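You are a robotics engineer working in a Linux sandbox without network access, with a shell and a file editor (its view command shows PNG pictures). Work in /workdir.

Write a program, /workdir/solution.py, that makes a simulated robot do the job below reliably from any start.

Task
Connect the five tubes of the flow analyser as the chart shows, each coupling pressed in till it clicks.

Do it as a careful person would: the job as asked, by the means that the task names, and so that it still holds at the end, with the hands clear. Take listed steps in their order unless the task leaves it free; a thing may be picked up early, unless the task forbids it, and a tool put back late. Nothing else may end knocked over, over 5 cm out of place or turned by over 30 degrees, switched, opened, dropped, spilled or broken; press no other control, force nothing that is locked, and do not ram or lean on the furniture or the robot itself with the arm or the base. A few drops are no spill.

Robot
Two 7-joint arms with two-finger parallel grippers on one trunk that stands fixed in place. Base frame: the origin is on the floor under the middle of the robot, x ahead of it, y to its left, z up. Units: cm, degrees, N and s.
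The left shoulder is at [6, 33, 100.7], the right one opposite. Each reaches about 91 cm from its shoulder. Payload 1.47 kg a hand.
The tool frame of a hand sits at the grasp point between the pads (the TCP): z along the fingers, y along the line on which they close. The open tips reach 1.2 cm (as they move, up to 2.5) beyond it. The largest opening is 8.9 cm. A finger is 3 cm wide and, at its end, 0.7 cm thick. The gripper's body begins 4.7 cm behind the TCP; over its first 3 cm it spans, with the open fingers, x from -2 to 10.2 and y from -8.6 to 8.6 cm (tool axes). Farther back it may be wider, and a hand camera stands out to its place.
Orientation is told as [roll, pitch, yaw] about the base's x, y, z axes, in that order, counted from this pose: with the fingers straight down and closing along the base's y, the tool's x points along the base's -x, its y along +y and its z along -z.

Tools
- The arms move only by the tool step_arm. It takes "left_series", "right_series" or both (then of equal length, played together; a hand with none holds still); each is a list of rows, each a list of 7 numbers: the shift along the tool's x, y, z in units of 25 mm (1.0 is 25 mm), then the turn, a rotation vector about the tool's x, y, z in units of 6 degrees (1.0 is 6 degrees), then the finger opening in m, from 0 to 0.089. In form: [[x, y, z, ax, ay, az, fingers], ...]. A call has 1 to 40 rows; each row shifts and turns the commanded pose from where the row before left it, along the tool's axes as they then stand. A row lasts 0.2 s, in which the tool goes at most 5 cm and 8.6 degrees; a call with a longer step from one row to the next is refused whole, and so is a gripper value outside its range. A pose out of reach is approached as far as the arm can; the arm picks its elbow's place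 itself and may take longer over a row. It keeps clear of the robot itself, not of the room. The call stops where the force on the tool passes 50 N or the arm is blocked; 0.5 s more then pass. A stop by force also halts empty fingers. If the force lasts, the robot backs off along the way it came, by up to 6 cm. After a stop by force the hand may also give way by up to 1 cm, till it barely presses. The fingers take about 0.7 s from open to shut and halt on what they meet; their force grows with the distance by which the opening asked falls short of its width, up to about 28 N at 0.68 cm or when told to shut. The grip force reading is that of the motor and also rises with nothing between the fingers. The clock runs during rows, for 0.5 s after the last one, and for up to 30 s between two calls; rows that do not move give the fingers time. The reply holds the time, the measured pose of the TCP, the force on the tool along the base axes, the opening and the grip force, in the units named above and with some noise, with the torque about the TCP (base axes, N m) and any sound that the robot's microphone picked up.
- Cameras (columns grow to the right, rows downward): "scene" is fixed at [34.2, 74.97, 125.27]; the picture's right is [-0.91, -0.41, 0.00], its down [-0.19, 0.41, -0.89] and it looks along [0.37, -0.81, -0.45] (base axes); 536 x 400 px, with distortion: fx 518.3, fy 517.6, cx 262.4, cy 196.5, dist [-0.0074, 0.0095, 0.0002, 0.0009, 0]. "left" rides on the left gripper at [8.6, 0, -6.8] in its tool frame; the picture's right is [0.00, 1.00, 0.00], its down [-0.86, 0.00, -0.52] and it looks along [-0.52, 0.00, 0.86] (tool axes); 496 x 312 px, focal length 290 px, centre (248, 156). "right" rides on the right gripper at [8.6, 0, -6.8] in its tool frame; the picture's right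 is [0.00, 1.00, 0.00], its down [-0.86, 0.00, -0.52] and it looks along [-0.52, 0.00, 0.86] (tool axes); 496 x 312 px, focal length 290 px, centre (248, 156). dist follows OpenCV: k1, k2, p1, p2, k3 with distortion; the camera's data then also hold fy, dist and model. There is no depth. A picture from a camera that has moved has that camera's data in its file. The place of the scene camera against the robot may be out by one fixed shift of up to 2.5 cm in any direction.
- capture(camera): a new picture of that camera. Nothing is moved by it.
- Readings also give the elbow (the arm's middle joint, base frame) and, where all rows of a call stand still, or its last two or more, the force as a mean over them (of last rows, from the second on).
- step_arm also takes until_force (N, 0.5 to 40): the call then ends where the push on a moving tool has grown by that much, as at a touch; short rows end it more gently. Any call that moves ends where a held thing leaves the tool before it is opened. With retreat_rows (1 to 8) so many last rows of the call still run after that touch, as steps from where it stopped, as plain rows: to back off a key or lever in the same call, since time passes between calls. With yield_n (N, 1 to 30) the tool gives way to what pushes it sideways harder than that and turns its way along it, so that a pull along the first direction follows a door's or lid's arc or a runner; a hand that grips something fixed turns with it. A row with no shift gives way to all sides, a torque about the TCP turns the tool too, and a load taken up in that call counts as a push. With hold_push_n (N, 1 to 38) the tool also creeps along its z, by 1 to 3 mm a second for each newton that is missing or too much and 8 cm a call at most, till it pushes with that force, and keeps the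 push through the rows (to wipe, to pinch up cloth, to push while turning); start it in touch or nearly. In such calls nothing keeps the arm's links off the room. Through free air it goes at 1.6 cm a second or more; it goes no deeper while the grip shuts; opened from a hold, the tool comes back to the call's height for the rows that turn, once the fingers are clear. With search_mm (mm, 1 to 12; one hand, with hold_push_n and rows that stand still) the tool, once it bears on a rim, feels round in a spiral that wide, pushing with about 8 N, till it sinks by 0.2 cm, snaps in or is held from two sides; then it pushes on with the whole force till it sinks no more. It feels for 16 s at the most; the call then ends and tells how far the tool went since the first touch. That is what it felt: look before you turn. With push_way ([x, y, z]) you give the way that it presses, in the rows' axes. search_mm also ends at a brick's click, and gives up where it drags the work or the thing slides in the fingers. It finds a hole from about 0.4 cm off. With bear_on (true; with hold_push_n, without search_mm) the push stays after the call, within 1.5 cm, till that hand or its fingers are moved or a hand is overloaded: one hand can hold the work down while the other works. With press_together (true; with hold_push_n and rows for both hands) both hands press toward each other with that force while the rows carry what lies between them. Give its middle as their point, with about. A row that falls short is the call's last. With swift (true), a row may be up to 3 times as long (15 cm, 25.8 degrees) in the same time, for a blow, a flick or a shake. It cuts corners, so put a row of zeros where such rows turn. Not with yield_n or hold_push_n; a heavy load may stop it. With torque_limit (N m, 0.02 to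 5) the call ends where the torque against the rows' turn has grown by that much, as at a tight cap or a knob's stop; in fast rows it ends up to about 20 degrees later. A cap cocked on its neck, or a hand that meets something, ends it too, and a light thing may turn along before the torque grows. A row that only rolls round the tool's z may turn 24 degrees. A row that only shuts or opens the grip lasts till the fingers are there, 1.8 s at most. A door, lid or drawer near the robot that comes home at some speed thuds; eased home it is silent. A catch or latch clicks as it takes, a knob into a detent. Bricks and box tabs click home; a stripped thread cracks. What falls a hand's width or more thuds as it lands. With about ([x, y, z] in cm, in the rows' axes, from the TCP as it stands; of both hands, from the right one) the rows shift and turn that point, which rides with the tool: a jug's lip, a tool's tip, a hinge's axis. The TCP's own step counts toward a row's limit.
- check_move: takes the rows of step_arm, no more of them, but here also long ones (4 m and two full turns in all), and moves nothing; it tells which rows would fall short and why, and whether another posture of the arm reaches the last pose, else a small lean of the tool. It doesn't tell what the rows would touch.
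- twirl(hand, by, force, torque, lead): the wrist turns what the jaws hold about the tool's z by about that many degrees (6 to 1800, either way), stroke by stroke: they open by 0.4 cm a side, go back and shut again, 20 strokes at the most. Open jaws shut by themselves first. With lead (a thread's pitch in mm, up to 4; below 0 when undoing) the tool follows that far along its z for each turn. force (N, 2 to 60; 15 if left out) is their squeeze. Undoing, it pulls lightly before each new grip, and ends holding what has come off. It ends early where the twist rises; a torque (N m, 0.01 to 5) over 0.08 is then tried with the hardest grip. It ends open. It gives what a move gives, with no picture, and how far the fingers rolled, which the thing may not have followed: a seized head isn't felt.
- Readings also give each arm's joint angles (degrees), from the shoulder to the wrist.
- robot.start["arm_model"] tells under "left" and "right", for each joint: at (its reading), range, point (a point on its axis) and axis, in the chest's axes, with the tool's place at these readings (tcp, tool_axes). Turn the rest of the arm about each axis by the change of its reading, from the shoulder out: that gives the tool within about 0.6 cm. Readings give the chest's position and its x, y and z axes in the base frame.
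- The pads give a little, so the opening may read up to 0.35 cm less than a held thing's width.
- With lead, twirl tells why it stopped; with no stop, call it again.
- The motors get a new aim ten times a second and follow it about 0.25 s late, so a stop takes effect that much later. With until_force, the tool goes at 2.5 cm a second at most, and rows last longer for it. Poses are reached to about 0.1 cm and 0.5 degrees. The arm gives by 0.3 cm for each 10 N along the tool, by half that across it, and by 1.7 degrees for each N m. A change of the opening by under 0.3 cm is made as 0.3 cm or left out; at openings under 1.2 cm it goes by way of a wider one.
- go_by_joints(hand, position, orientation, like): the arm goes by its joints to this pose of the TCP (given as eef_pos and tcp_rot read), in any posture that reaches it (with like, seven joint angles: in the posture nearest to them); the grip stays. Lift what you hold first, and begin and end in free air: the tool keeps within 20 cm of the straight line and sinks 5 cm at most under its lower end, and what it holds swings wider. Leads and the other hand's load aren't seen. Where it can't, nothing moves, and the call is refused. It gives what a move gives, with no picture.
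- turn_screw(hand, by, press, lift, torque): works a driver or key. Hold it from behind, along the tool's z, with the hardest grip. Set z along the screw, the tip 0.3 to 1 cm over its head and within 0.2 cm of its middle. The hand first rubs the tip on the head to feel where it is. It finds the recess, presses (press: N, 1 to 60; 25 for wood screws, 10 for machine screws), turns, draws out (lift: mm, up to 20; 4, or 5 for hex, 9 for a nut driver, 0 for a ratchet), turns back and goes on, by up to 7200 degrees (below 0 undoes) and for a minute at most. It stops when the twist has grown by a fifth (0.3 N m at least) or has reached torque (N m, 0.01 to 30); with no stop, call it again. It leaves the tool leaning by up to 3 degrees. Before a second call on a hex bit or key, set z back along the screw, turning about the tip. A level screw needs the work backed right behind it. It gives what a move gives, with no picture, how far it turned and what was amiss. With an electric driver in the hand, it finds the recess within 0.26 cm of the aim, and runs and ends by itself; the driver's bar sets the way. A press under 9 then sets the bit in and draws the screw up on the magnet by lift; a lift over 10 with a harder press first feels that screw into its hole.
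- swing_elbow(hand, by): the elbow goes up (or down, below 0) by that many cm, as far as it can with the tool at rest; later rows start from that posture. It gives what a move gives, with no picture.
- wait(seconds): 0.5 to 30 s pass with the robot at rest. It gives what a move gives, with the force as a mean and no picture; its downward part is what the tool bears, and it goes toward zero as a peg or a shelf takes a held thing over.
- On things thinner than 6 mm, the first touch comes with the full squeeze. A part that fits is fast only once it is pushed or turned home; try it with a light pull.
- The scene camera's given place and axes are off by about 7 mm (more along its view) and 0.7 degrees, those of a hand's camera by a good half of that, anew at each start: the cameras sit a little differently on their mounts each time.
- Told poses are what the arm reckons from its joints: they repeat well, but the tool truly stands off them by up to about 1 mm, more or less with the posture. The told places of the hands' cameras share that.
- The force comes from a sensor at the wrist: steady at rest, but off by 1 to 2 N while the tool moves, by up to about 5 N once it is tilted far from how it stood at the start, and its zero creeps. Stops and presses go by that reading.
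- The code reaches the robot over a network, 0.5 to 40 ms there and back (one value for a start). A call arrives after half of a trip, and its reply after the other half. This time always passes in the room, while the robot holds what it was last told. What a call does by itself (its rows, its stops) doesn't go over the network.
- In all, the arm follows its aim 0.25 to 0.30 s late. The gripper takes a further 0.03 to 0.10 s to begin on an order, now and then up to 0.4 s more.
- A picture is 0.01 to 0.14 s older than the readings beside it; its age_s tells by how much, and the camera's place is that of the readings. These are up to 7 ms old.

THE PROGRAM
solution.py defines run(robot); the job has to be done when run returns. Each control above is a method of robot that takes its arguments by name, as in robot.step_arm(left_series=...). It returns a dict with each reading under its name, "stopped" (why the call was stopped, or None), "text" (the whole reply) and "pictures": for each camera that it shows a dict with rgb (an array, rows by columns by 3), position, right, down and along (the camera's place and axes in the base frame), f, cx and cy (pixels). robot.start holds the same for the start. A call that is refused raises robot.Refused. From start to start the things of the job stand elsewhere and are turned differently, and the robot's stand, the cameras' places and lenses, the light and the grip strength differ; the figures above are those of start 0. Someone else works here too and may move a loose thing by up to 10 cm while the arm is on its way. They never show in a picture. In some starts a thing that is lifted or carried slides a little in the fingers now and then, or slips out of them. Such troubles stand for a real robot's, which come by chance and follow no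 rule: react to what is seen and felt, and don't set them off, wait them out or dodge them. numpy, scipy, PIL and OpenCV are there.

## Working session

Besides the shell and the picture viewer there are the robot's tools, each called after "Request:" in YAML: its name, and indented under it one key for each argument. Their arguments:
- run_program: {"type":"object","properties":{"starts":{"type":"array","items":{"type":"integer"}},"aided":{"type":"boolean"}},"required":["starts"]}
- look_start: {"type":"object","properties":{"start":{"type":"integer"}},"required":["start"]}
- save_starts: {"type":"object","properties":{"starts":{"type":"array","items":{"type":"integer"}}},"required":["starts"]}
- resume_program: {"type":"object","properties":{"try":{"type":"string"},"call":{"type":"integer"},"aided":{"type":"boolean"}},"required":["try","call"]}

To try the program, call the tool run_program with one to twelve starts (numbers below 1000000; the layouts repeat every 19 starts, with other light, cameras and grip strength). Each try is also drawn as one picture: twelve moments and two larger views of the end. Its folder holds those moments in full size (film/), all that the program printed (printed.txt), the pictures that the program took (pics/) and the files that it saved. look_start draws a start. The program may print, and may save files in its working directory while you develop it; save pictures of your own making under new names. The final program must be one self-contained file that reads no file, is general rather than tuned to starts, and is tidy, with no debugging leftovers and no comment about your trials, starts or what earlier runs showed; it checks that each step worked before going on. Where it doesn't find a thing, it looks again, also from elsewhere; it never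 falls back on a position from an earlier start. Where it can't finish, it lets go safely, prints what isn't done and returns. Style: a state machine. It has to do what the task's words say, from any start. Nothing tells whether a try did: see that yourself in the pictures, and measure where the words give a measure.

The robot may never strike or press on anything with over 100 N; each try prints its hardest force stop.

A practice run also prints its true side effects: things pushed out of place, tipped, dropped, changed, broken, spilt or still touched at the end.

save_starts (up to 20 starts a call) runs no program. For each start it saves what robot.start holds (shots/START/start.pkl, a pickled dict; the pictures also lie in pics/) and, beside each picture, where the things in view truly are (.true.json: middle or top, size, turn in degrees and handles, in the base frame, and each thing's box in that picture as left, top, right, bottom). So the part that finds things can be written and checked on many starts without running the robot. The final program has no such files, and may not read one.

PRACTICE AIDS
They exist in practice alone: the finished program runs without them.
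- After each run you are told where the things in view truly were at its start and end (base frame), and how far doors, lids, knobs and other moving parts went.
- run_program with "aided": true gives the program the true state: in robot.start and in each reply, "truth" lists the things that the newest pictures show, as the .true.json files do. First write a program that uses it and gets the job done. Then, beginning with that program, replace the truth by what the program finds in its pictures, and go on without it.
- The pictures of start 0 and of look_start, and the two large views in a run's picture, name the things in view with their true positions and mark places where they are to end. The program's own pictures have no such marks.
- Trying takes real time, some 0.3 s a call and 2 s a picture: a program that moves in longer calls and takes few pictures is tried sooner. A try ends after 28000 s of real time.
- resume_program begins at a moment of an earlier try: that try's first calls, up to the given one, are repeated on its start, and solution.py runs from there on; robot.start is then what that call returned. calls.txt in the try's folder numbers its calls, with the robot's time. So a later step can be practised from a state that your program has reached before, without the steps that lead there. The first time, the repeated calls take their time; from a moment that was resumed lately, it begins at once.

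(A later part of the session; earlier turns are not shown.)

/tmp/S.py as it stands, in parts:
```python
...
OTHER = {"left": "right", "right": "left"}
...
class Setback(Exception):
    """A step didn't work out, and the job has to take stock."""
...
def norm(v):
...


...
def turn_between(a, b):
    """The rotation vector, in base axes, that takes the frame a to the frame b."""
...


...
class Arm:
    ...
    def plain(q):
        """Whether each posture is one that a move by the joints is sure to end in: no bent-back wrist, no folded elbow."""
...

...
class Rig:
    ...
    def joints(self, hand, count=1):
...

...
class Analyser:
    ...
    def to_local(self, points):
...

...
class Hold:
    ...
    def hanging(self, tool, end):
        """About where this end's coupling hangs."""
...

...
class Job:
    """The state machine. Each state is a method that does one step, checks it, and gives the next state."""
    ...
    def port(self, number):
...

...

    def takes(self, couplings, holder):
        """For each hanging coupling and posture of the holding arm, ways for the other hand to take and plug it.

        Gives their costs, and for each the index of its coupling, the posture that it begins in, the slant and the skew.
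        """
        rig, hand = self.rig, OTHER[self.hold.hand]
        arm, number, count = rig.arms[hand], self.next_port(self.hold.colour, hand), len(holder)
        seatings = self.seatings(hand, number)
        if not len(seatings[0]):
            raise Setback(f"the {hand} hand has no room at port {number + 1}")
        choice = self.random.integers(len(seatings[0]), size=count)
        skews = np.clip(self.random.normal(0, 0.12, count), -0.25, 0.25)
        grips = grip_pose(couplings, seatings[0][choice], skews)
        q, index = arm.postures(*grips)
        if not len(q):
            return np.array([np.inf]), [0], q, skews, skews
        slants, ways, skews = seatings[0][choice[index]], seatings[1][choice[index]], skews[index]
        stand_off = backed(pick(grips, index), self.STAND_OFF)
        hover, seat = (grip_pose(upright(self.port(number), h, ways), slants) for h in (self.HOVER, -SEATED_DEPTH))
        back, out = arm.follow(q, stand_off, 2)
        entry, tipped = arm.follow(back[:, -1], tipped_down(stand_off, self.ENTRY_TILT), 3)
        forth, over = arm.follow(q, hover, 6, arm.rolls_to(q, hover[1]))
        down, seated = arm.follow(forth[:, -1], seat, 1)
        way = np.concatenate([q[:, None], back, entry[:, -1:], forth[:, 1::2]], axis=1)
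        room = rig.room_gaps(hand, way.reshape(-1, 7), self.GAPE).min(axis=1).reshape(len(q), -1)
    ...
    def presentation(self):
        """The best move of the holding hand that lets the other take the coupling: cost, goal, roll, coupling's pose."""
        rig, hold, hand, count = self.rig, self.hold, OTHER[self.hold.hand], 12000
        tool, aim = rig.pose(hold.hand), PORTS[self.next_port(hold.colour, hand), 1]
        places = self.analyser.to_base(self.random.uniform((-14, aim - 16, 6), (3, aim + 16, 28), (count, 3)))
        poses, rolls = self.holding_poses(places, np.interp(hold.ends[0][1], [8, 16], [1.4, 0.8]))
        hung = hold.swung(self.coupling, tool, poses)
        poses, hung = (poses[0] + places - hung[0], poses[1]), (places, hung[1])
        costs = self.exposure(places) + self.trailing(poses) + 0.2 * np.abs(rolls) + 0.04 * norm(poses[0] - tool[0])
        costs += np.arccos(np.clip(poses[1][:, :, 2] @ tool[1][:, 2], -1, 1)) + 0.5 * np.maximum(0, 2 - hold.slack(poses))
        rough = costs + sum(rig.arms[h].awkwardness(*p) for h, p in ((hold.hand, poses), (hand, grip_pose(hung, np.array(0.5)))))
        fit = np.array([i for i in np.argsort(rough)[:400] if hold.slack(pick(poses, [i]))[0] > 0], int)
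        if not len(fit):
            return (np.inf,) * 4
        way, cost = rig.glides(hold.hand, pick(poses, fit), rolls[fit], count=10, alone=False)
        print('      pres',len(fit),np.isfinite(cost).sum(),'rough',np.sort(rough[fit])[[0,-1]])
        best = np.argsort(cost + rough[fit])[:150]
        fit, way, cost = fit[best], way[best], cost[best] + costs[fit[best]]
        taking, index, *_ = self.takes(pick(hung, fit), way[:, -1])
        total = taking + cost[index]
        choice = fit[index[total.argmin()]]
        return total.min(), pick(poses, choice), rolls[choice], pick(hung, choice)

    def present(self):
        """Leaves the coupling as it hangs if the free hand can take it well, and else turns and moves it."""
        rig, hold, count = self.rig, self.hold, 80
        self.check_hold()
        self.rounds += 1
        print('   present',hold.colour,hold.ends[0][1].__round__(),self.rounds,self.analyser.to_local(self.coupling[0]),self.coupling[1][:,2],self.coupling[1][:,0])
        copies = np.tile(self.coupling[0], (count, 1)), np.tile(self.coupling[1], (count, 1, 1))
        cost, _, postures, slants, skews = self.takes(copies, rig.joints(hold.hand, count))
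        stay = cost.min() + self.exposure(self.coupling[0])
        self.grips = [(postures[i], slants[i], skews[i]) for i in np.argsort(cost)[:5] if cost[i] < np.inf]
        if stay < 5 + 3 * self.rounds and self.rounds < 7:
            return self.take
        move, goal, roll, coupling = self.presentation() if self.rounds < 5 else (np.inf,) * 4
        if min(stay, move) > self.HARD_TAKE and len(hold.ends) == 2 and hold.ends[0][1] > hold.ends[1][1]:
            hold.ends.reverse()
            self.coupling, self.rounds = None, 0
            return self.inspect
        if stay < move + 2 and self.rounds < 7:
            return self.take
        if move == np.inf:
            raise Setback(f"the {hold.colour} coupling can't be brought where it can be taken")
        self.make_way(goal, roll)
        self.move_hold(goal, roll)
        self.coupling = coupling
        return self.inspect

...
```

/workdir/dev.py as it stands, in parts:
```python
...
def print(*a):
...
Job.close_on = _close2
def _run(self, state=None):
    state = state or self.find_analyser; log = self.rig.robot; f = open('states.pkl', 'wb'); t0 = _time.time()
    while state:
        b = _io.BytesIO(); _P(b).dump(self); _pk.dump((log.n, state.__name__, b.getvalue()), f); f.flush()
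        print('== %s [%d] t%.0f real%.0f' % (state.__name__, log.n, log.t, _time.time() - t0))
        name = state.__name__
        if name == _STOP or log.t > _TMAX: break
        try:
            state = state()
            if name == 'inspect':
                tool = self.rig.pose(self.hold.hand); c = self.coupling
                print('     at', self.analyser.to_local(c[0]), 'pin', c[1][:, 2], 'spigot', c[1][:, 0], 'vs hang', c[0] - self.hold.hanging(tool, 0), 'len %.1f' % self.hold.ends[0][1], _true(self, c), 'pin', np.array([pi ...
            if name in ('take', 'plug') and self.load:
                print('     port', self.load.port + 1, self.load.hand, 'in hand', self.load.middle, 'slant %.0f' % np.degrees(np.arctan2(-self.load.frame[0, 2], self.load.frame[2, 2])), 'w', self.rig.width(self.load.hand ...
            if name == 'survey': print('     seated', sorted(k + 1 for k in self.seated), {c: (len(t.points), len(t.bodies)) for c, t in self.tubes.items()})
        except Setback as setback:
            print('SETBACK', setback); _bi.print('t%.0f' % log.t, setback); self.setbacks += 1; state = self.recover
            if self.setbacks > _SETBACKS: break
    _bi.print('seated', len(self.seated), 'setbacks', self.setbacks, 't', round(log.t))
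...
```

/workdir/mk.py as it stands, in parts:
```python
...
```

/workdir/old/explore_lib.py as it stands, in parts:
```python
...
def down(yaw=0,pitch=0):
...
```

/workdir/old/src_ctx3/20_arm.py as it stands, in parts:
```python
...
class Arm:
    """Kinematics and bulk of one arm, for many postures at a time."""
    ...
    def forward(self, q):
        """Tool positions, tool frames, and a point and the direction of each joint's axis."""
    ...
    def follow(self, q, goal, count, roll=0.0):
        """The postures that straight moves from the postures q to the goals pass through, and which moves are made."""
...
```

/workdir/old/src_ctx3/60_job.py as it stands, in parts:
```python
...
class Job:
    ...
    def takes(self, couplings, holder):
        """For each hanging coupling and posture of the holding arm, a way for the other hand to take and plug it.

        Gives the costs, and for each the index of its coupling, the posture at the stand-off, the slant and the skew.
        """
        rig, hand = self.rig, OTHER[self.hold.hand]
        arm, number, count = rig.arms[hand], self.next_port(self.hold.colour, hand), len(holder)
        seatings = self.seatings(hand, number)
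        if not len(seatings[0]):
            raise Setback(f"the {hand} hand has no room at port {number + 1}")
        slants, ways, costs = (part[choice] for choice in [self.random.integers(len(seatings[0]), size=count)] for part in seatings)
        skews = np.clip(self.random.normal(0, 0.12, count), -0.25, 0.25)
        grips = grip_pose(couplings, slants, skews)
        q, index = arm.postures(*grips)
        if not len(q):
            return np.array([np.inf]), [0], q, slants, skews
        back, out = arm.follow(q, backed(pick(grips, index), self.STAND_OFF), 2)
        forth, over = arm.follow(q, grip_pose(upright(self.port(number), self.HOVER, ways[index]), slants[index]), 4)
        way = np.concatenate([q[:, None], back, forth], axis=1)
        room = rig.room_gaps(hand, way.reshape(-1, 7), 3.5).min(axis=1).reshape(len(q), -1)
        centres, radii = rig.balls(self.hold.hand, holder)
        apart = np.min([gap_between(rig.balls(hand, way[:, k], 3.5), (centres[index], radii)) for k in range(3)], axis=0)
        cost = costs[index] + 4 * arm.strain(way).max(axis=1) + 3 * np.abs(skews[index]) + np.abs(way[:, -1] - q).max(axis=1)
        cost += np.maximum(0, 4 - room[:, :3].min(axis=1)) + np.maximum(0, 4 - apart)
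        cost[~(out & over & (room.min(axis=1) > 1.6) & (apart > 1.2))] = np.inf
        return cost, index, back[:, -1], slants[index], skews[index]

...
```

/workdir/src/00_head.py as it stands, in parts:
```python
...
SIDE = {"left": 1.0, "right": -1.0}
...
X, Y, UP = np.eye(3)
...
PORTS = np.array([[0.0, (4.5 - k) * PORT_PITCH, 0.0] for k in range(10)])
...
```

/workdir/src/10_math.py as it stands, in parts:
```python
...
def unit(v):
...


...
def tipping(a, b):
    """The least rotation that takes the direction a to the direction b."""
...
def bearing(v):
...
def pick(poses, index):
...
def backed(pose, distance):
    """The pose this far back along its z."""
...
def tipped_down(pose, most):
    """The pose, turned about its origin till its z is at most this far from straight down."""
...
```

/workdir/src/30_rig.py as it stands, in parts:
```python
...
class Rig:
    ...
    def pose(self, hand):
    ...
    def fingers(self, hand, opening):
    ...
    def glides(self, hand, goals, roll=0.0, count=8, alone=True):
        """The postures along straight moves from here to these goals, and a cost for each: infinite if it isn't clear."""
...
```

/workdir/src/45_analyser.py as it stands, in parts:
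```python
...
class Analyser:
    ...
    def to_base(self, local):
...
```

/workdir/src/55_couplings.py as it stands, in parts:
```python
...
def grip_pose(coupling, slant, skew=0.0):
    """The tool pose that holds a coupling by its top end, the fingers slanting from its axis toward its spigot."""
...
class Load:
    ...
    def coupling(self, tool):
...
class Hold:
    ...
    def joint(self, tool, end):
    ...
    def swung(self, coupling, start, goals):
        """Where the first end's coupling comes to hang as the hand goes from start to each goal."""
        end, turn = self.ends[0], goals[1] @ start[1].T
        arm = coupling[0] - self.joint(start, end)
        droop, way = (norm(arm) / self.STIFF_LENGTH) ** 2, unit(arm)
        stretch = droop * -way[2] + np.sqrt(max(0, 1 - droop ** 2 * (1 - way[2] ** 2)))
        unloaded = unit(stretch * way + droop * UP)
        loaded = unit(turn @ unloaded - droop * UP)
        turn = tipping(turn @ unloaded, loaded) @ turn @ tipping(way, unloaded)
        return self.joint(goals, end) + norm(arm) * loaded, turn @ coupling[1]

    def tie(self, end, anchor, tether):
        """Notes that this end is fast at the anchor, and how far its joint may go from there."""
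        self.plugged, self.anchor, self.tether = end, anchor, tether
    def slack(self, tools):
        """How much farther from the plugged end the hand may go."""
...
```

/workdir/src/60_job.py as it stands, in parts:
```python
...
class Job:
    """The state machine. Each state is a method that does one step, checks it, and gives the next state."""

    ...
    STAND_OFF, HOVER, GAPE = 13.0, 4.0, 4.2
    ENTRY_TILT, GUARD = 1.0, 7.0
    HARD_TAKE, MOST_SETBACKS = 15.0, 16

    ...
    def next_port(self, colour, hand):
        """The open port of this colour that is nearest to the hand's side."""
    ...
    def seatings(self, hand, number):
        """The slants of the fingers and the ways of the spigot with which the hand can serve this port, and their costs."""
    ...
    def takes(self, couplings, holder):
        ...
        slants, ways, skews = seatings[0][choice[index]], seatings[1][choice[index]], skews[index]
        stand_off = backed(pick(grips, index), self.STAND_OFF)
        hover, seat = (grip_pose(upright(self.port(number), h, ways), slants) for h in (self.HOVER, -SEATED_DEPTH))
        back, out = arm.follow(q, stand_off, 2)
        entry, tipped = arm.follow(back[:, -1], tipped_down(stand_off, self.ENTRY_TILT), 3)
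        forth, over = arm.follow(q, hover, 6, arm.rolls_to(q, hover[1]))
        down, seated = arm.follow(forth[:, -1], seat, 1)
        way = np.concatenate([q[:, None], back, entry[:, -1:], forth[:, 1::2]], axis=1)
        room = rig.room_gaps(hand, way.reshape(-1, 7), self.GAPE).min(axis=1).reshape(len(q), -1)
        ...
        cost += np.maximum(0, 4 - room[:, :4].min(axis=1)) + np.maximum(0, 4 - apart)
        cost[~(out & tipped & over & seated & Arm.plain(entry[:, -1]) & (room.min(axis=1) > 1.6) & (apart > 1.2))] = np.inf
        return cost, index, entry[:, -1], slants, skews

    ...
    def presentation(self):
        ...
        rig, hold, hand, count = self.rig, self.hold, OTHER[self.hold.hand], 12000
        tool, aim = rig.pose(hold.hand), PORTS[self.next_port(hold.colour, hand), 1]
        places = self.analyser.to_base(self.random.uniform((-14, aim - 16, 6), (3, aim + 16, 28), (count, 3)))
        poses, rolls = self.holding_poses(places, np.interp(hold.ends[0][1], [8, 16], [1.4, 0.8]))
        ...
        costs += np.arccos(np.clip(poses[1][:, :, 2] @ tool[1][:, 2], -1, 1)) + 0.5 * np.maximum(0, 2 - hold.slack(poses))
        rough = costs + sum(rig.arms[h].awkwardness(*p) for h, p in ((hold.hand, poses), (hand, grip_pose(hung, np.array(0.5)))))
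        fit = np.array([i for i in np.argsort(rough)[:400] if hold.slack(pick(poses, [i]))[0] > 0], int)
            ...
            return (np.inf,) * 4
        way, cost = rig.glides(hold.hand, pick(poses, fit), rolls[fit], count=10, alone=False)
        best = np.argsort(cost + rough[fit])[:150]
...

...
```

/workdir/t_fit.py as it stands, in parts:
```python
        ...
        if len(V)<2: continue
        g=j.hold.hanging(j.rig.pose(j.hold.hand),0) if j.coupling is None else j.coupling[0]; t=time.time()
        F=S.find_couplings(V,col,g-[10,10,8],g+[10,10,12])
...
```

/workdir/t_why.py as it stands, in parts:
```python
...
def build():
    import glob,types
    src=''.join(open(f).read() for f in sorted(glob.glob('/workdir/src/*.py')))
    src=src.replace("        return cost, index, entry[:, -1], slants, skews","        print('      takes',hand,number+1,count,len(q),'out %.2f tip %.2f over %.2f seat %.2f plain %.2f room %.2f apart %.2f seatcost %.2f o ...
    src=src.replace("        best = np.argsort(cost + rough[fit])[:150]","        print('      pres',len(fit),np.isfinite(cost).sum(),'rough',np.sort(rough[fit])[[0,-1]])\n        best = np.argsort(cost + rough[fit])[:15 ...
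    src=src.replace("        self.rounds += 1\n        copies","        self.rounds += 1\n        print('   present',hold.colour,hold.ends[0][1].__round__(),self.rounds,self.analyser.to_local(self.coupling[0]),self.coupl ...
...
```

```bash
cd /workdir && cat > ed.py <<'E'
def sub(f,a,b,n=1):
    s=open(f).read(); assert s.count(a)>=1,(f,a); open(f,'w').write(s.replace(a,b) if n==0 else s.replace(a,b,n))
def between(f,a,b,new):
    s=open(f).read(); i=s.index(a); j=s.index(b,i) if b else len(s); open(f,'w').write(s[:i]+new+s[j:])
H,M,A,R,V,N,T,C,J=['/workdir/src/'+f for f in ('00_head.py','10_math.py','20_arm.py','30_rig.py','40_view.py','45_analyser.py','50_tubes.py','55_couplings.py','60_job.py')]
E
python3 - <<'E'
from ed import *
between(C,'        stretch = droop','    def tie','''        stretch = droop * -way[2] + np.sqrt(max(0, 1 - droop ** 2 * (1 - way[2] ** 2)))
        trust = np.interp(droop, [0.8, 2.5], [1, 0])
        unloaded = unit(trust * unit(stretch * way + droop * UP) + (1 - trust) * end[0] * start[1][:, 0])
        before, after = unit(unloaded - droop * UP), unit(turn @ unloaded - droop * UP)
        turn = tipping(turn @ unloaded, after) @ turn @ tipping(before, unloaded)
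        return self.joint(goals, end) + turn @ arm, turn @ coupling[1]

''')
sub(A,'''        return cost + np.interp(outward - fingers[:, 2], [-0.5, 0.4], [10, 0])''','''        across = -np.sign(self.shoulder[1]) * bearing(wrist)
        return cost + np.interp(outward - fingers[:, 2], [-0.5, 0.6], [10, 0]) + np.interp(across, [0.6, 1.2], [0, 10])''')
sub(J,'''        entry, tipped = arm.follow(back[:, -1], tipped_down(stand_off, self.ENTRY_TILT), 3)
''','''        entry = arm.plainer(back[:, -1])
''')
sub(J,'back, entry[:, -1:], forth','back, entry[:, None], forth')
sub(J,'out & tipped & over & seated & Arm.plain(entry[:, -1])','out & over & seated & Arm.plain(entry)')
sub(J,'return cost, index, entry[:, -1], slants','return cost, index, entry, slants')
sub(J,'    ENTRY_TILT, GUARD = 1.0, 7.0\n    HARD_TAKE, MOST_SETBACKS = 15.0, 16','    GUARD, HARD_TAKE, MOST_SETBACKS = 7.0, 15.0, 16')
sub(J,'''        stand_off = backed(pick(grips, index), self.STAND_OFF)
''','')
sub(J,'arm.follow(q, stand_off, 2)','arm.follow(q, backed(pick(grips, index), self.STAND_OFF), 2)')
sub(A,'''    def awkwardness''','''    def plainer(self, q):
        """For each posture, the first plain one that the arm comes to as it tips its fingers down."""
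        way, _ = self.follow(q, tipped_down(self.forward(q)[:2], 0.3), 6)
        way = np.concatenate([q[:, None], way], axis=1)
        steady = np.cumsum(np.abs(np.diff(way, axis=1, prepend=way[:, :1])).max(axis=2) > 0.8, axis=1) == 0
        return way[np.arange(len(q)), (self.plain(way) & steady).argmax(axis=1)]

    def awkwardness''')
between(J,'        rough = costs + sum(','        way, cost = rig.glides(hold.hand, pick(poses, fit)','''        rough = costs + rig.arms[hold.hand].awkwardness(*poses) + rig.arms[hand].awkwardness(*backed(grip_pose(hung, slant), 6))
        fit = np.flatnonzero(hold.slack(poses) > 0)
        fit = fit[np.argsort(rough[fit])[:400]]
        if not len(fit):
            return (np.inf,) * 4
''')
sub(J,'''        tool, aim = rig.pose(hold.hand), PORTS[self.next_port(hold.colour, hand), 1]
        places = self.analyser.to_base(self.random.uniform((-14, aim - 16, 6), (3, aim + 16, 28), (count, 3)))''',
'''        tool, number = rig.pose(hold.hand), self.next_port(hold.colour, hand)
        aim, slant = PORTS[number, 1] + 4 * SIDE[hand], self.seatings(hand, number)[0].min() + 0.15
        places = self.analyser.to_base(self.random.uniform((-14, aim - 18, 5), (4, aim + 18, 28), (count, 3)))''')
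s=open('t_why.py').read().replace("entry[:, -1], slants","entry, slants").replace("tip %.2f ","").replace("tipped.mean(),","").replace("entry[:,-1]","entry").replace("entry[cost.argmin(),-1]","entry[cost.argmin()]"); open('t_why.py','w').write(s)
E
export OMP_NUM_THREADS=1; (python3 fake.py 3 5 6 > /tmp/f0.txt 2>&1 &) ; python3 fake.py 4 8 9 > /tmp/f1.txt 2>&1; sleep 15; cat /tmp/f0.txt /tmp/f1.txt | grep -v eyes
```

```text
All five tubes are connected.
3 
   red left 10: L20/124° P1(inf) L10/109° P0() take[-12, 6, 20] s14 way34 
   red left 6: L6/63° P1(6) L6/29° P0() take[-2, -13, 9] s43 way46 
   yellow left 8: L22/84° P1(5) L22/80° P0() take[-7, -4, 15] s26 way40e L8/50° P1(6) L8/8° P0() take[0, -18, 15] s54 way46 
   blue left 5: L25/102° P1(inf) take[-1, 0, 14] s3 way29e L5/29° P1(6) L5/55° P0() take[-2, -12, 15] s54 way23 
   orange right 5: L25/80° P1(8) take[-2, -1, 12] s14 way-34e L5/117° P1(10) L5/79° P0() take[-6, 13, 18] s49 way-17 
   green right 11: L19/82° P1(6) L19/86° P0() take[0, -11, 22] s14 way-54 way-57 
   green right 9: L9/139° 
     SETBACK(present) the green coupling can't be brought where it can be taken
    P1(inf) 
   t 894
   real 59
All five tubes are connected.
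5 
   green right 6: L24/120° P1(13) L24/119° P1(inf) L6/108° P1(7) L6/82° P0() take[-1, 3, 21] s54 way-34 
   green right 4: L4/95° P1(11) L4/78° P0() take[-7, 8, 16] s20 way-40 
   orange right 5: L25/80° P1(8) L25/80° P0() take[-7, -3, 20] s20 way-46e L5/35° 
     SETBACK(present) the orange coupling can't be brought where it can be taken
    P1(inf) 
   blue left 5: L25/100° P1(11) L25/102° P0() take[-12, 9, 25] s3 way-11e L5/32° P1(7) L5/49° P0() take[2, -5, 9] s54 way23 
   yellow left 5: L25/80° P1(6) L25/79° P0() take[-3, 4, 12] s14 way40e L5/63° P2(7) L5/40° P0() take[-13, -10, 7] s20 way40 
   red left 5: L25/79° P1(5) L25/77° P0() take[-7, 8, 16] s14 way23e L5/113° P1(13) L5/95° P1(8) L5/70° P0() take[-3, -5, 13] s20 way40 
   t 886
   real 70
All five tubes are connected.
6 
   yellow left 6: L24/72° P1(5) L24/73° P0() take[-2, 12, 14] s26 way40e L6/101° P1(6) L6/55° P0() take[-6, -12, 9] s26 way23 
   blue left 7: L23/76° P0() take[-4, -3, 10] s9 way23e L7/64° P1(6) L7/56° P0() take[-4, -16, 11] s32 way6 
   red left 5: L25/96° P1(7) L25/93° P0() take[-4, 9, 22] s14 way34e L5/103° P1(10) L5/65° P0() take[-11, -12, 7] s20 way29 
   orange right 5: L25/104° P1(11) L25/102° P1(9) L25/103° P0() take[-9, 16, 20] s37 way-34e L5/59° P1(13) L5/97° 
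     SETBACK(present) the orange coupling can't be brought where it can be taken
    P1(inf) 
   green right 6: L24/74° P1(7) L24/77° P0() take[-5, -3, 17] s20 way-46e L6/74° P1(8) L6/46° P0() take[-2, 2, 14] s32 way-34 
   t 829
   real 54
All five tubes are connected.
4 
   red left 5: L25/120° P1(14) L25/119° P1(inf) L5/50° P0() take[-13, 8, 40] s26 way6 
   red left 5: L5/95° P1(7) L5/37° P0() take[-6, -8, 11] s49 way52 
   yellow left 8: L22/84° P1(6) L22/81° P0() take[-9, -4, 13] s20 way46e L8/51° P0() take[-6, 3, 8] s14 way17 
   orange right 5: L25/113° P1(inf) L5/81° P1(5) L5/56° P0() take[-4, 2, 26] s43 way-52 
   orange right 7: L7/49° P1(9) L7/87° P0() take[-6, 9, 16] s60 way-34 
   green right 5: L25/77° P1(5) L25/71° P1(5) L25/76° P0() take[-11, -13, 23] s20 way-29e L5/40° P1(10) L5/69° P0() take[-8, 11, 15] s43 way-11 
   blue left 5: L25/117° P1(inf) L5/42° P1(9) L5/94° P0() take[-2, 13, 23] s43 way-0 
   blue left 7: 
     SETBACK(hoist) the left hand can't lift the blue tube
    
   t 949
   real 57
All five tubes are connected.
8 
   green right 5: L25/73° P1(4) L25/73° P0() take[-3, -10, 14] s26 way-52e L5/121° P0() take[-5, -7, 9] s54 way-0 
   red left 6: L24/76° P1(6) L24/76° P0() take[-4, 5, 14] s14 way52e L6/73° P1(7) L6/62° P0() take[-4, -11, 19] s60 way40 
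   orange right 4: L26/96° P1(inf) L4/109° P1(14) L4/78° P0() take[-1, 16, 17] s32 way-11 
   orange right 7: L7/42° P1(5) L7/15° P0() take[-6, 17, 13] s26 way-23 
   blue left 8: L22/79° P1(4) L22/77° P0() take[-5, 2, 22] s20 way34e L8/92° P2(7) L8/44° P0() take[-5, -12, 13] s26 way6 
   yellow left 12: L18/112° P1(inf) L12/125° P2(9) L12/131° P0() take[4, -8, 23] s3 way-6 
   yellow left 12: 
     SETBACK(hoist) the left hand can't lift the yellow tube
    
   t 989
   real 60
9 
   orange right 6: L24/120° P1(inf) L6/79° P1(6) L6/75° P0() take[-3, 0, 21] s43 way-69 
   orange right 4: L4/95° P1(12) L4/82° P0() take[1, 1, 23] s32 way-69 
   yellow left 4: L26/81° P1(6) L26/84° P0() take[-7, 5, 18] s26 way46e L4/27° 
     SETBACK(present) the yellow coupling can't be brought where it can be taken
    P2(inf) 
   blue left 5: L25/115° P1(11) L25/113° P0() take[-2, 14, 25] s3 way-11e L5/87° P1(7) L5/80° P0() take[-2, -6, 12] s32 way23 
   red left 9: L21/81° P1(7) L21/77° P0() take[-5, 4, 14] s9 way40e L9/56° P1(7) take[-6, 7, 7] s14 way17 
     SETBACK(pinch) no loose tube is seen where a hand can take it
    
   t 700
   real 53
```

```bash
cd /workdir && export OMP_NUM_THREADS=1; (python3 t_why.py 5 > /tmp/f0.txt 2>&1 &) ; python3 t_why.py 9 > /tmp/f1.txt 2>&1; sleep 8; grep -A3 -E "present (orange)" /tmp/f0.txt | cut -c1-250;  grep -A3 -E "present (yellow)" /tmp/f1.txt | cut -c1-250
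```

```text
   present yellow 26 1 [-10.1   8.8  11.3] [-0.  -1.  -0.2] [ 0.  -0.2  1. ]
      pres 400 340 rough [ 3.2 15.4]
      takes right 5 150 382 out 0.68 over 0.54 seat 0.77 plain 0.82 room 0.24 apart 1.00 seatcost 0.65 ok 29 best 3.3 [  11.   30.    1.  115.  104.   88. -144.] [   1.   30.   -7.  118.   92.  100. -145.]
   present yellow 26 2 [-7.   7.2 18.3] [ 0.4  0.9 -0.1] [0.  0.1 1. ]
      takes right 5 80 195 out 0.87 over 0.46 seat 0.74 plain 1.00 room 0.43 apart 1.00 seatcost 0.71 ok 44 best 4.4 [  43.   30.  -24.  134.  147.  102. -149.] [  59.   -4.  -44.  145.  106.   41. -130.]
   present yellow 4 1 [-10.5   8.1  18.5] [-0.   0.5 -0.9] [1.  0.1 0. ]
      takes right 2 80 316 out 0.98 over 0.94 seat 1.00 plain 0.96 room 0.58 apart 0.03 seatcost 0.76 ok 0 best inf [ 94.   1. -55. 133.   4.   6.  41.] [ 78. -29. -36. 137. -36.  30.  70.]
      pres 400 346 rough [0.9 7.1]
      takes right 2 150 577 out 0.90 over 0.91 seat 0.94 plain 0.88 room 0.49 apart 0.02 seatcost 0.67 ok 0 best inf [ 88.  41. -52. 108. 104.  27. -37.] [111.   9. -69. 129.  77.  12. -26.]
```

```bash
cd /workdir && python3 - <<'E'
from ed import *
between(J,'    def takes(self','        skews = np.clip','''    def some_seatings(self, count):
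        """Slants and ways, drawn at random from those with which the free hand can serve its next port."""
        hand = OTHER[self.hold.hand]
        number = self.next_port(self.hold.colour, hand)
        slants, ways, _ = self.seatings(hand, number)
        if not len(slants):
            raise Setback(f"the {hand} hand has no room at port {number + 1}")
        return pick((slants, ways), self.random.integers(len(slants), size=count))

    def takes(self, couplings, holder, seatings):
        """For each hanging coupling, posture of the holding arm and seating, ways for the other hand to take and plug it.

        Gives their costs, and for each the index of its coupling, the posture that it begins in, the slant and the skew.
        """
        rig, hand = self.rig, OTHER[self.hold.hand]
        arm, number, count = rig.arms[hand], self.next_port(self.hold.colour, hand), len(holder)
''')
sub(J,'grips = grip_pose(couplings, seatings[0][choice], skews)','grips = grip_pose(couplings, seatings[0], skews)')
sub(J,'slants, ways, skews = seatings[0][choice[index]], seatings[1][choice[index]], skews[index]','(slants, ways), skews = pick(seatings, index), skews[index]')
sub(J,'''        tool, number = rig.pose(hold.hand), self.next_port(hold.colour, hand)
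        aim, slant = PORTS[number, 1] + 4 * SIDE[hand], self.seatings(hand, number)[0].min() + 0.15
''','''        tool, seatings = rig.pose(hold.hand), self.some_seatings(count)
        aim = PORTS[self.next_port(hold.colour, hand), 1] + 4 * SIDE[hand]
''')
sub(J,'''        rough = costs + rig.arms[hold.hand].awkwardness(*poses) + rig.arms[hand].awkwardness(*backed(grip_pose(hung, slant), 6))
''','''        grips = backed(grip_pose(hung, seatings[0]), 6)
        rough = costs + rig.arms[hold.hand].awkwardness(*poses) + rig.arms[hand].awkwardness(*grips)
        rough += np.interp(norm(backed(poses, 20)[0] - backed(grips, 14)[0]), [15, 27], [12, 0])
''')
sub(J,'self.takes(pick(hung, fit), way[:, -1])','self.takes(pick(hung, fit), way[:, -1], pick(seatings, fit))')
sub(J,'self.takes(copies, rig.joints(hold.hand, count))','self.takes(copies, rig.joints(hold.hand, count), self.some_seatings(count))')
sub(J,'count = self.rig, self.hold, OTHER[self.hold.hand], 12000','count = self.rig, self.hold, OTHER[self.hold.hand], 20000')
sub(J,'np.argsort(rough[fit])[:400]','np.argsort(rough[fit])[:600]')
sub(J,'np.argsort(cost + rough[fit])[:150]','np.argsort(cost + rough[fit])[:300]')
sub(J,'rig, hold, count = self.rig, self.hold, 80','rig, hold, count = self.rig, self.hold, 120')
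s=open('t_why.py').read().replace("[:150]","[:300]"); open('t_why.py','w').write(s)
E
export OMP_NUM_THREADS=1; (python3 t_why.py 5 > /tmp/f0.txt 2>&1 ; python3 t_why.py 3 > /tmp/f2.txt 2>&1 ) & (python3 t_why.py 9 > /tmp/f1.txt 2>&1; python3 t_why.py 6 > /tmp/f3.txt 2>&1) ; wait; for i in 0 1 2 3; do grep -v -E "^ +(takes|pres|present|eyes) " /tmp/f$i.txt;  grep -B3 -E "ok 0" /tmp/f$i.txt | grep -B2 -A1 "pres " | cut -c1-220; done
```

```text
All five tubes are connected.
5 
   green right 6: L24/120° P1(14) L24/120° P0() take[-5, 16, 17] s14 way-17e L6/73° P2(8) L6/75° P0() take[-4, 4, 12] s26 way-69 
   orange right 5: L25/85° P2(9) L25/86° P1() take[-4, 1, 19] s20 way-40e L5/106° P2(10) L5/83° P1() take[-5, 6, 15] s32 way-29 
   blue left 5: L25/94° P2(5) L25/93° P1() take[-9, 8, 22] s14 way17e L5/94° P2(6) L5/58° P1() take[-10, -10, 10] s26 way11 
   yellow left 5: L25/104° P2(6) L25/104° P0() take[-4, 9, 13] s3 way-0e L5/31° P1() take[-3, 1, 9] s14 way11 
   red left 5: L25/77° P0() take[-8, 8, 12] s14 way57e L5/47° P0() take[-1, -4, 13] s60 way23 
   t 822
9 
   orange right 6: L24/120° P2(11) L24/120° P0() take[-9, 20, 23] s26 way-11e L6/72° P2(8) L6/62° P0() take[-4, 1, 11] s26 way-40 
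   yellow left 4: L26/86° P2(5) L26/85° P1() take[-11, 0, 15] s20 way69e L4/77° P2(6) L4/71° P1() take[-3, -16, 14] s32 way11 
   blue left 5: L25/94° P2(5) L25/88° P2(5) L25/89° P1() take[-8, -2, 19] s20 way63e L5/99° P2(6) L5/87° P1() take[-9, -7, 10] s37 way40 
   red left 9: L21/105° P2(6) L21/105° P1() take[-9, 5, 21] s9 way34e L9/86° P2(7) L9/45° P1() take[-4, -15, 13] s20 way40 
     SETBACK(pinch) no loose tube is seen where a hand can take it
    
   t 749
      takes right 5 120 140 out 0.47 over 0.68 seat 0.84 plain 0.07 room 0.08 apart 1.00 seatcost 0.59 ok 0 best inf [ 96.  84. -51. 135.  40. -76.  49.] [106.  81. -37. 154.  55. -87.  53.]
--
      pres 600 469 rough [ 3.8 19.3]
      takes right 6 300 779 out 0.84 over 0.67 seat 0.88 plain 0.90 room 0.28 apart 1.00 seatcost 0.70 ok 137 best 2.9 [  14.   34.    1.  115.  109.  102. -140.] [   4.   41.   -7.  114.   97.  114. -143.]
All five tubes are connected.
3 
   red left 10: L20/124° P2(6) L20/123° P0() take[-3, -13, 19] s9 way-6e L10/108° P2(9) L10/67° P0() take[-8, -11, 7] s9 way46 
   yellow left 8: L22/83° P0() take[-10, 3, 10] s20 way57e L8/83° P2(7) L8/111° P0() take[2, -21, 17] s3 way17 
   blue left 5: L25/94° P2(5) L25/93° P1() take[-6, 4, 15] s9 way11e L5/98° P2(6) L5/71° P1() take[-10, -5, 11] s20 way23 
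   orange right 5: L25/100° P2(9) L25/101° P1() take[-3, 10, 13] s20 way-40e L5/86° P2(12) L5/98° P1() take[0, 1, 16] s37 way-23 
   green right 11: L19/80° P2(6) L19/77° P1() take[-6, -11, 16] s9 way-40e L11/141° 
     SETBACK(present) the green coupling can't be brought where it can be taken
    P1(inf) 
   t 816
      takes left 7 120 296 out 0.79 over 0.59 seat 0.78 plain 1.00 room 0.23 apart 1.00 seatcost 0.23 ok 51 best 4.4 [-15.  87.  78. 106. -22. -17. -98.] [-39.  67.  78. 130. -16. -12. -91.]
   present green 11 1 [  2.2 -21.6   2.2] [ 0.6 -0.1  0.8] [-0.5  0.7  0.5]
      pres 190 150 rough [12.7 47.9]
      takes left 8 190 112 out 0.45 over 0.34 seat 0.53 plain 1.00 room 0.00 apart 1.00 seatcost 0.21 ok 0 best inf [   4.   72.   15.  103.  129.  120. -101.] [   2.   84.    6.  100.  120.  132. -105.]
All five tubes are connected.
6 
   yellow left 6: L24/72° P2(4) L24/74° P1() take[-4, -1, 16] s20 way17e L6/118° P2(5) L6/62° P1() take[-9, -10, 9] s32 way29 
   blue left 7: L23/76° P2(5) L23/76° P1() take[-10, 2, 10] s14 way11e L7/69° P2(5) L7/66° P1() take[-8, -5, 11] s37 way0 
   red left 5: L25/94° P2(5) L25/95° P1() take[-2, 2, 15] s14 way-6e L5/123° P2(8) L5/61° P1() take[-5, -5, 12] s26 way17 
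   orange right 5: L25/104° P1(11) L25/103° P2(9) L25/103° P0() take[-11, 14, 26] s37 way-34e L5/59° P2(13) L5/100° P1() take[-7, 12, 8] s43 way-23 
   green right 6: L24/74° P3(6) L24/79° P1() take[1, -3, 27] s26 way-69e L6/62° P2(7) L6/44° P1() take[-5, 0, 15] s60 way-34 
   t 895
      takes right 4 120 277 out 0.06 over 0.53 seat 0.74 plain 0.54 room 0.14 apart 1.00 seatcost 0.77 ok 0 best inf [ 58.  80. -51. 101.  15. -88.  34.] [ 63.  84. -51. 124.  22. -95.  42.]
--
      pres 600 307 rough [12.5 29.4]
      takes left 9 300 261 out 0.57 over 0.32 seat 0.48 plain 0.78 room 0.05 apart 1.00 seatcost 0.56 ok 7 best 5.7 [  31.   55.   25.  112. -154.  139.  108.] [  39.   71.   27.  107. -151.  153.  110.]
```

```bash
cd /workdir && python3 - <<'E'
from ed import *
sub('dev.py',"self.hold.hanging(tool, 0), 'len","self.hold.hanging(tool, self.hold.ends[0]), 'len")
sub('dev.py',"""        try:
            state = state()
            if name == 'inspect':""","""        try:
            before = self.coupling
            state = state()
            if name == 'inspect':
                if before is not None: print('     vs predicted', self.coupling[0] - before[0], np.degrees(turn_between(before[1], self.coupling[1])).round(), 'views', len(self.views))""")
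sub('dev.py',"def _run(self","""_pres = Job.presentation
def _pres2(self):
    r = _pres(self)
    print('     presentation', r[0], *(() if r[0] == np.inf else ('roll %.0f' % np.degrees(r[2]), 'fingers', r[1][1][:, 2], 'to', self.analyser.to_local(r[3][0]), 'pin', r[3][1][:, 2])))
    return r
Job.presentation = _pres2
def _run(self""")
s=open('t_fit.py').read().replace("j.rig.pose(j.hold.hand),0)","j.rig.pose(j.hold.hand),j.hold.ends[0])"); open('t_fit.py','w').write(s)
E
python3 mk.py tmax=600 setbacks=3
```

```text
1964 lines
```

Request:
run_program:
  starts: [0,39,41]
  aided: true

```text
start 0: the program ran to its end; ended at 602 s after 353 calls; force stops 0; side effects: fa plug1 is still touched; fa red tube is still touched; picture: runs/017_start0/film.png
truly, at the start (base frame, cm): red tube middle [59.0, 18.4, 73.6]; red coupling middle [59.3, 9.4, 73.8], turned 20.0 degrees; red coupling middle [71.4, 24.2, 73.8], turned 54.0 degrees; yellow tube middle [73.7, 9.9, 77.7]; yellow coupling middle [62.2, 15.8, 73.9], turned 112.0 degrees; blue tube middle [68.4, 29.1, 74.4]; blue coupling middle [60.4, 27.8, 73.7], turned -86.0 degrees; blue coupling middle [75.6, 23.6, 74.0], turned -162.0 degrees; green tube middle [71.9, -30.4, 74.5]; green coupling middle [62.7, -25.6, 73.8], turned 70.0 degrees; green coupling middle [82.5, -22.6, 73.8], turned 75.0 degrees; orange tube middle [81.9, -37.6, 76.0]; orange coupling middle [78.1, -34.5, 73.7], turned -80.0 degrees; orange coupling middle [84.6, -33.5, 73.7], turned 105.0 degrees
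truly, at the end (base frame, cm): red tube middle [65.5, 10.5, 89.1]; red coupling middle [67.3, 5.1, 90.0], turned -12.0 degrees; yellow tube middle [60.1, -8.8, 74.5]; yellow coupling middle [56.9, -21.5, 73.7], turned 27.0 degrees; blue tube middle [68.4, 29.1, 74.4]; blue coupling middle [60.4, 27.8, 73.7], turned -86.0 degrees; blue coupling middle [75.6, 23.6, 74.0], turned -162.0 degrees; green tube middle [71.5, -30.2, 74.5]; green coupling middle [62.4, -25.3, 73.8], turned 69.0 degrees; green coupling middle [82.5, -22.6, 73.8], turned 73.0 degrees; orange tube middle [81.9, -37.6, 76.0]; orange coupling middle [78.1, -34.5, 73.7], turned -80.0 degrees; orange coupling middle [84.6, -33.5, 73.7], turned 105.0 degrees; tubing chart middle [100.5, 0.6, 86.3], turned -88.0 degrees
t162 the yellow coupling can't be brought where it can be taken
t371 the yellow coupling can't be brought where it can be taken
seated 1 setbacks 2 t 602

start 39: the program ran to its end; ended at 603 s after 328 calls; force stops 0; side effects: fa green tube is still touched; picture: runs/017_start39/film.png
truly, at the start (base frame, cm): red tube middle [69.8, 25.2, 75.1]; red coupling middle [56.0, 26.3, 73.8], turned 159.0 degrees; red coupling middle [80.7, 24.0, 73.8], turned 77.0 degrees; yellow tube middle [82.1, 28.5, 74.4]; yellow coupling middle [80.0, 18.8, 73.7], turned 82.0 degrees; yellow coupling middle [91.1, 29.9, 73.8], turned 76.0 degrees; blue tube middle [70.4, 27.7, 75.4]; blue coupling middle [64.0, 33.6, 73.7], turned 26.0 degrees; blue coupling middle [70.5, 33.3, 73.7], turned 18.0 degrees; green tube middle [70.1, -27.2, 75.0]; green coupling middle [80.1, -33.9, 73.8], turned -101.0 degrees; green coupling middle [57.9, -25.6, 73.8], turned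 127.0 degrees; orange tube middle [69.9, -23.9, 74.5]; orange coupling middle [81.7, -14.9, 73.7], turned 171.0 degrees; orange coupling middle [55.5, -32.3, 73.8], turned -123.0 degrees
truly, at the end (base frame, cm): red tube middle [69.8, 25.2, 75.1]; red coupling middle [56.0, 26.3, 73.8], turned 159.0 degrees; red coupling middle [80.7, 24.0, 73.8], turned 77.0 degrees; yellow tube middle [82.1, 28.5, 74.4]; yellow coupling middle [80.0, 18.8, 73.7], turned 82.0 degrees; yellow coupling middle [91.1, 29.9, 73.8], turned 76.0 degrees; blue tube middle [70.4, 27.7, 75.4]; blue coupling middle [64.0, 33.6, 73.7], turned 26.0 degrees; blue coupling middle [70.5, 33.3, 73.7], turned 18.0 degrees; green tube middle [55.2, 12.5, 104.9]; green coupling middle [53.8, 9.1, 103.4], turned 177.0 degrees; green coupling middle [57.2, 15.3, 93.9], turned 118.0 degrees; orange tube middle [66.0, -21.5, 81.5]; orange coupling middle [62.6, -17.6, 79.0], turned 69.0 degrees; orange coupling middle [62.5, -13.7, 79.0], turned 49.0 degrees
t210 the green coupling can't be brought where it can be taken
t364 the orange coupling can't be brought where it can be taken
seated 2 setbacks 2 t 603

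start 41: the program ran to its end; ended at 502 s after 299 calls; force stops 0; side effects: fa yellow tube is still touched; picture: runs/017_start41/film.png
truly, at the start (base frame, cm): red tube middle [71.1, 14.9, 76.3]; red coupling middle [59.9, 19.3, 73.7], turned -87.0 degrees; red coupling middle [79.3, 15.1, 73.7], turned -88.0 degrees; yellow tube middle [81.8, 8.5, 73.5]; yellow coupling middle [85.5, 19.5, 73.9], turned -173.0 degrees; blue tube middle [71.8, 24.7, 75.2]; blue coupling middle [65.0, 28.0, 73.7], turned -18.0 degrees; blue coupling middle [68.9, 29.4, 73.7], turned -134.0 degrees; green tube middle [51.7, -19.7, 73.9]; green coupling middle [54.0, -13.2, 73.7], turned -76.0 degrees; green coupling middle [54.9, -22.5, 73.7], turned 51.0 degrees; orange tube middle [83.7, -36.4, 75.6]; orange coupling middle [74.8, -39.7, 73.7], turned 32.0 degrees; orange coupling middle [79.7, -39.4, 73.8], turned -124.0 degrees
truly, at the end (base frame, cm): red tube middle [56.5, 16.6, 75.5]; red coupling middle [57.0, 5.2, 73.7], turned 26.0 degrees; red coupling middle [52.9, 20.4, 74.5], turned 89.0 degrees; yellow tube middle [56.4, 0.2, 105.0]; yellow coupling middle [56.7, -3.1, 97.1], turned -155.0 degrees; yellow coupling middle [51.9, 3.0, 101.2], turned 176.0 degrees; blue tube middle [71.8, 24.7, 75.2]; blue coupling middle [65.0, 28.0, 73.7], turned -18.0 degrees; blue coupling middle [68.9, 29.4, 73.7], turned -134.0 degrees; green tube middle [51.7, -19.7, 73.9]; green coupling middle [54.0, -13.2, 73.7], turned -76.0 degrees; green coupling middle [54.9, -22.5, 73.7], turned 51.0 degrees; orange tube middle [83.7, -36.4, 75.6]; orange coupling middle [74.8, -39.7, 73.7], turned 32.0 degrees; orange coupling middle [79.7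, -39.4, 73.8], turned -124.0 degrees
t63 the left hand closed on nothing, or on more than the yellow tube
t324 the red coupling can't be brought where it can be taken
t416 the yellow tube slipped out of the fingers
t502 the right arm was stopped on its way
seated 0 setbacks 4 t 502
```

```bash
cd /workdir; grep -v -E "^ +fit|^== (calib|read_ch|find_an)" runs/017_start0/debug.txt | cut -c1-200 | sed 's/step_arm stopped=//; s/the force on the tool changed by as much as was asked; the//; s/heard=None//' | head -130
```

```text
== survey [18] t24 real29
     seated [] {'red': (60, 2), 'orange': (135, 2), 'yellow': (129, 2), 'green': (145, 1), 'blue': (93, 1)}
== pinch [35] t40 real50
     pinch yellow left at [-1.78 13.42  0.77] cost 2.7 from_end 5.8 side -1 tilt 0 [0.   0.   2.07]
     closed w 0.32 off [ 0.03 -0.03  0.28]
== hoist [43] t55 real66
== inspect [46] t76 real96
     at [-0.73  4.34 10.78] pin [-0.53 -0.84 -0.09] spigot [-0.26  0.07  0.96] vs hang [ 1.16 -0.84 -2.22] len 24.2 err [-0.1  -0.1   0.01] tilt 85/81 yaw 146/-38.0 pin [-0.02  0.58  1.  ]
== present [52] t83 real110
     presentation 5.4976856107539955 roll -79 fingers [ 0.63 -0.23 -0.74] to [-4.1   2.09  8.77] pin [ 1.    0.02 -0.05]
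== inspect [53] t90 real121
     vs predicted [ 1.65 -2.09 -0.08] [  3.   9. -28.] views 3
     at [-2.45  0.    8.7 ] pin [ 0.87 -0.44 -0.2 ] spigot [ 0.06 -0.32  0.95] vs hang [ 1.57 -0.63 -2.34] len 24.2 err [-0.03 -0.08  0.13] tilt 78/82 yaw 60/56.0 pin [ 0.11  0.5  -0.15]
== present [59] t95 real131
== take [59] t95 real132
== try_again [70] t114 real163
== inspect [72] t117 real166
     vs predicted [ 0.04 -0.01 -0.08] [0. 1. 1.] views 3
     at [-2.42 -0.03  8.6 ] pin [ 0.85 -0.5  -0.16] spigot [ 0.05 -0.23  0.97] vs hang [ 1.61 -0.65 -2.44] len 24.2 err [-0.08 -0.1   0.25] tilt 81/82 yaw 58/56.0 pin [0.66 1.   1.  ]
== present [78] t122 real176
== take [78] t122 real176
== try_again [87] t134 real194
== inspect [89] t137 real197
     vs predicted [ 0.01  0.01 -0.01] [-0. -0.  0.] views 3
     at [-2.4  -0.02  8.65] pin [ 0.85 -0.51 -0.15] spigot [ 0.04 -0.23  0.97] vs hang [ 1.64 -0.64 -2.39] len 24.2 err [-0.03 -0.13  0.25] tilt 81/82 yaw 57/56.0 pin [0.53 1.   1.  ]
== present [95] t142 real206
== take [95] t142 real207
== try_again [104] t155 real225
== inspect [106] t157 real228
     vs predicted [-0.02 -0.02 -0.07] [1. 1. 0.] views 3
     at [-2.41 -0.06  8.63] pin [ 0.84 -0.51 -0.17] spigot [ 0.05 -0.24  0.97] vs hang [ 1.63 -0.69 -2.41] len 24.2 err [-0.05 -0.09  0.27] tilt 80/82 yaw 57/56.0 pin [0.82 1.   1.  ]
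== present [112] t162 real238
SETBACK the yellow coupling can't be brought where it can be taken
== recover [112] t162 real238
== survey [116] t183 real276
     seated [] {'red': (25, 2), 'orange': (144, 2), 'yellow': (70, 2), 'green': (148, 1), 'blue': (104, 2)}
== pinch [137] t209 real309
     pinch yellow right at [ -6.6  -26.7   -2.58] cost 0.7 from_end 4.7 side -1 tilt 17 [-0.   -0.    1.57]
   [145] t222 row 5 (right hand):     
     closed w 0.27 off [ 0.02 -0.02 -0.61]
== hoist [147] t224 real325
== inspect [150] t252 real365
     at [-0.3  13.47 10.95] pin [ 0.09 -0.98 -0.16] spigot [ 0.33  0.18 -0.93] vs hang [ 0.9   1.45 -2.04] len 25.3 err [0.67 0.08 0.12] tilt 81/81 yaw 2/4.0 pin [0.5 0.5 1. ]
== present [157] t261 real385
== take [157] t261 real386
== try_again [162] t269 real398
== inspect [163] t270 real401
     vs predicted [ 0.02  0.11 -0.02] [-0.  5.  2.] views 3
     at [-0.32 13.54 11.  ] pin [ 0.11 -0.98 -0.18] spigot [-0.15 -0.2   0.97] vs hang [ 0.88  1.53 -1.99] len 25.3 err [-0.04 -0.23  0.06] tilt 80/81 yaw 5/4.0 pin [0.37 1.   0.46]
== present [169] t278 real418
     presentation 3.528750298465986 roll -53 fingers [ 0.32  0.53 -0.79] to [-3.74 10.38 10.14] pin [ 0.97  0.19 -0.15]
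== inspect [170] t284 real428
     vs predicted [ 2.31  0.96 -0.48] [  1.   1. -26.] views 4
     at [-1.43 11.34  9.67] pin [ 0.95 -0.25 -0.17] spigot [ 0.12 -0.21  0.97] vs hang [ 0.59  1.74 -2.53] len 25.3 err [-0.18 -0.1   0.46] tilt 80/81 yaw 73/73.0 pin [0.43 0.78 1.   0.97]
== present [178] t295 real455
== take [178] t295 real455
== try_again [187] t312 real483
== inspect [190] t317 real490
     vs predicted [-0.16  0.02  0.07] [-0. -0.  1.] views 4
     at [-1.6  11.29  9.76] pin [ 0.96 -0.25 -0.15] spigot [ 0.1  -0.21  0.97] vs hang [ 0.41  1.71 -2.42] len 25.3 err [-0.09 -0.02  0.28] tilt 81/81 yaw 74/73.0 pin [0.17 0.94 1.17 1.  ]
== present [200] t332 real515
== take [200] t332 real515
== try_again [210] t350 real541
== inspect [213] t354 real546
     vs predicted [-0.   -0.03 -0.01] [-0. -0. -0.] views 4
     at [-1.59 11.26  9.77] pin [ 0.95 -0.26 -0.16] spigot [ 0.11 -0.21  0.97] vs hang [ 0.44  1.65 -2.4 ] len 25.3 err [-0.08  0.01  0.3 ] tilt 81/81 yaw 73/73.0 pin [0.08 0.99 1.06 1.  ]
== present [223] t371 real574
SETBACK the yellow coupling can't be brought where it can be taken
== recover [223] t371 real574
== survey [227] t393 real610
     seated [] {'red': (61, 1), 'orange': (134, 2), 'yellow': (136, 1), 'green': (128, 1), 'blue': (81, 1)}
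== pinch [246] t415 real643
     pinch red right at [-12.78  11.96  -4.06] cost 2.3 from_end 6.3 side 1 tilt 32 [1.1  0.   1.57]
   [253] t430 row 7 (right hand):     
     closed w 0.27 off [ 0.01 -0.03 -0.16]
== hoist [255] t432 real666
== inspect [259] t453 real712
     at [-5.55 14.73  5.64] pin [ 0.51  0.35 -0.79] spigot [0.42 0.7  0.58] vs hang [ 3.36  3.66 -4.19] len 23.7 err [ 0.12 -0.01  0.17] tilt 38/40 yaw 140/134.0 pin [1.   0.81 0.16]
== present [265] t459 real726
== take [265] t459 real726
== try_again [275] t478 real760
== inspect [277] t481 real764
     vs predicted [-0.01  0.01  0.1 ] [  84.   64. -127.] views 3
     at [-5.56 14.69  5.68] pin [ 0.5   0.38 -0.78] spigot [-0.31 -0.76 -0.57] vs hang [ 3.35  3.63 -4.16] len 23.7 err [0.48 0.01 0.11] tilt 39/38 yaw 147/135.0 pin [1.   1.   0.55]
== present [284] t490 real786
== take [284] t490 real786
== try_again [288] t495 real796
== inspect [289] t497 real798
     vs predicted [-0.08  0.   -0.08] [-0.  1. -1.] views 3
     at [-5.61 14.65  5.6 ] pin [ 0.49  0.35 -0.79] spigot [0.47 0.66 0.59] vs hang [ 3.3   3.59 -4.25] len 23.7 err [ 0.01 -0.    0.15] tilt 37/38 yaw 138/135.0 pin [1.  0.5 1. ]
== present [296] t507 real819
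== take [296] t507 real819
     port 1 left in hand [-0.27  0.09  2.16] slant 40 w 1.48 at [-5.5  -3.37  5.53]
== carry [305] t519 real842
== plug [306] t527 real858
   [309] t531 row 7 (left hand):  c   
   [310] t535 row 6 (left hand): it sank and bears again, or is held from two sides; the comm heard=snap   the left tool went since the first touch: [-0.06, 0.0, -1.3]
     port 1 left in hand [-0.18  0.07  2.25] slant 41 w 1.48 at [ 0.07 -0.07  1.17]
== let_go [310] t535 real874
== inspect [313] t540 real882
     at [ 1.02  5.14 11.98] pin [-0.21 -0.92 -0.32] spigot [ 0.01 -0.33  0.94] vs hang [ 1.42  2.34 -1.07] len 6.3 err [-0.01 -0.24  0.  ] tilt 71/71 yaw 169/-12.0 pin [-0.09  0.    0.62]
== present [319] t544 real893
== take [319] t544 real893
== try_again [331] t565 real932
== inspect [333] t568 real937
     vs predicted [-0.99  0.15 -0.11] [-1.  5.  0.] views 3
     at [ 0.07  5.24 11.93] pin [-0.23 -0.93 -0.29] spigot [ 0.01 -0.3   0.95] vs hang [ 0.47  2.43 -1.12] len 6.3 err [-0.04 -0.18  0.01] tilt 73/73 yaw 167/-11.0 pin [0.94 1.   0.39]
== present [342] t584 real964
== take [342] t584 real965
== try_again [353] t602 real994
```

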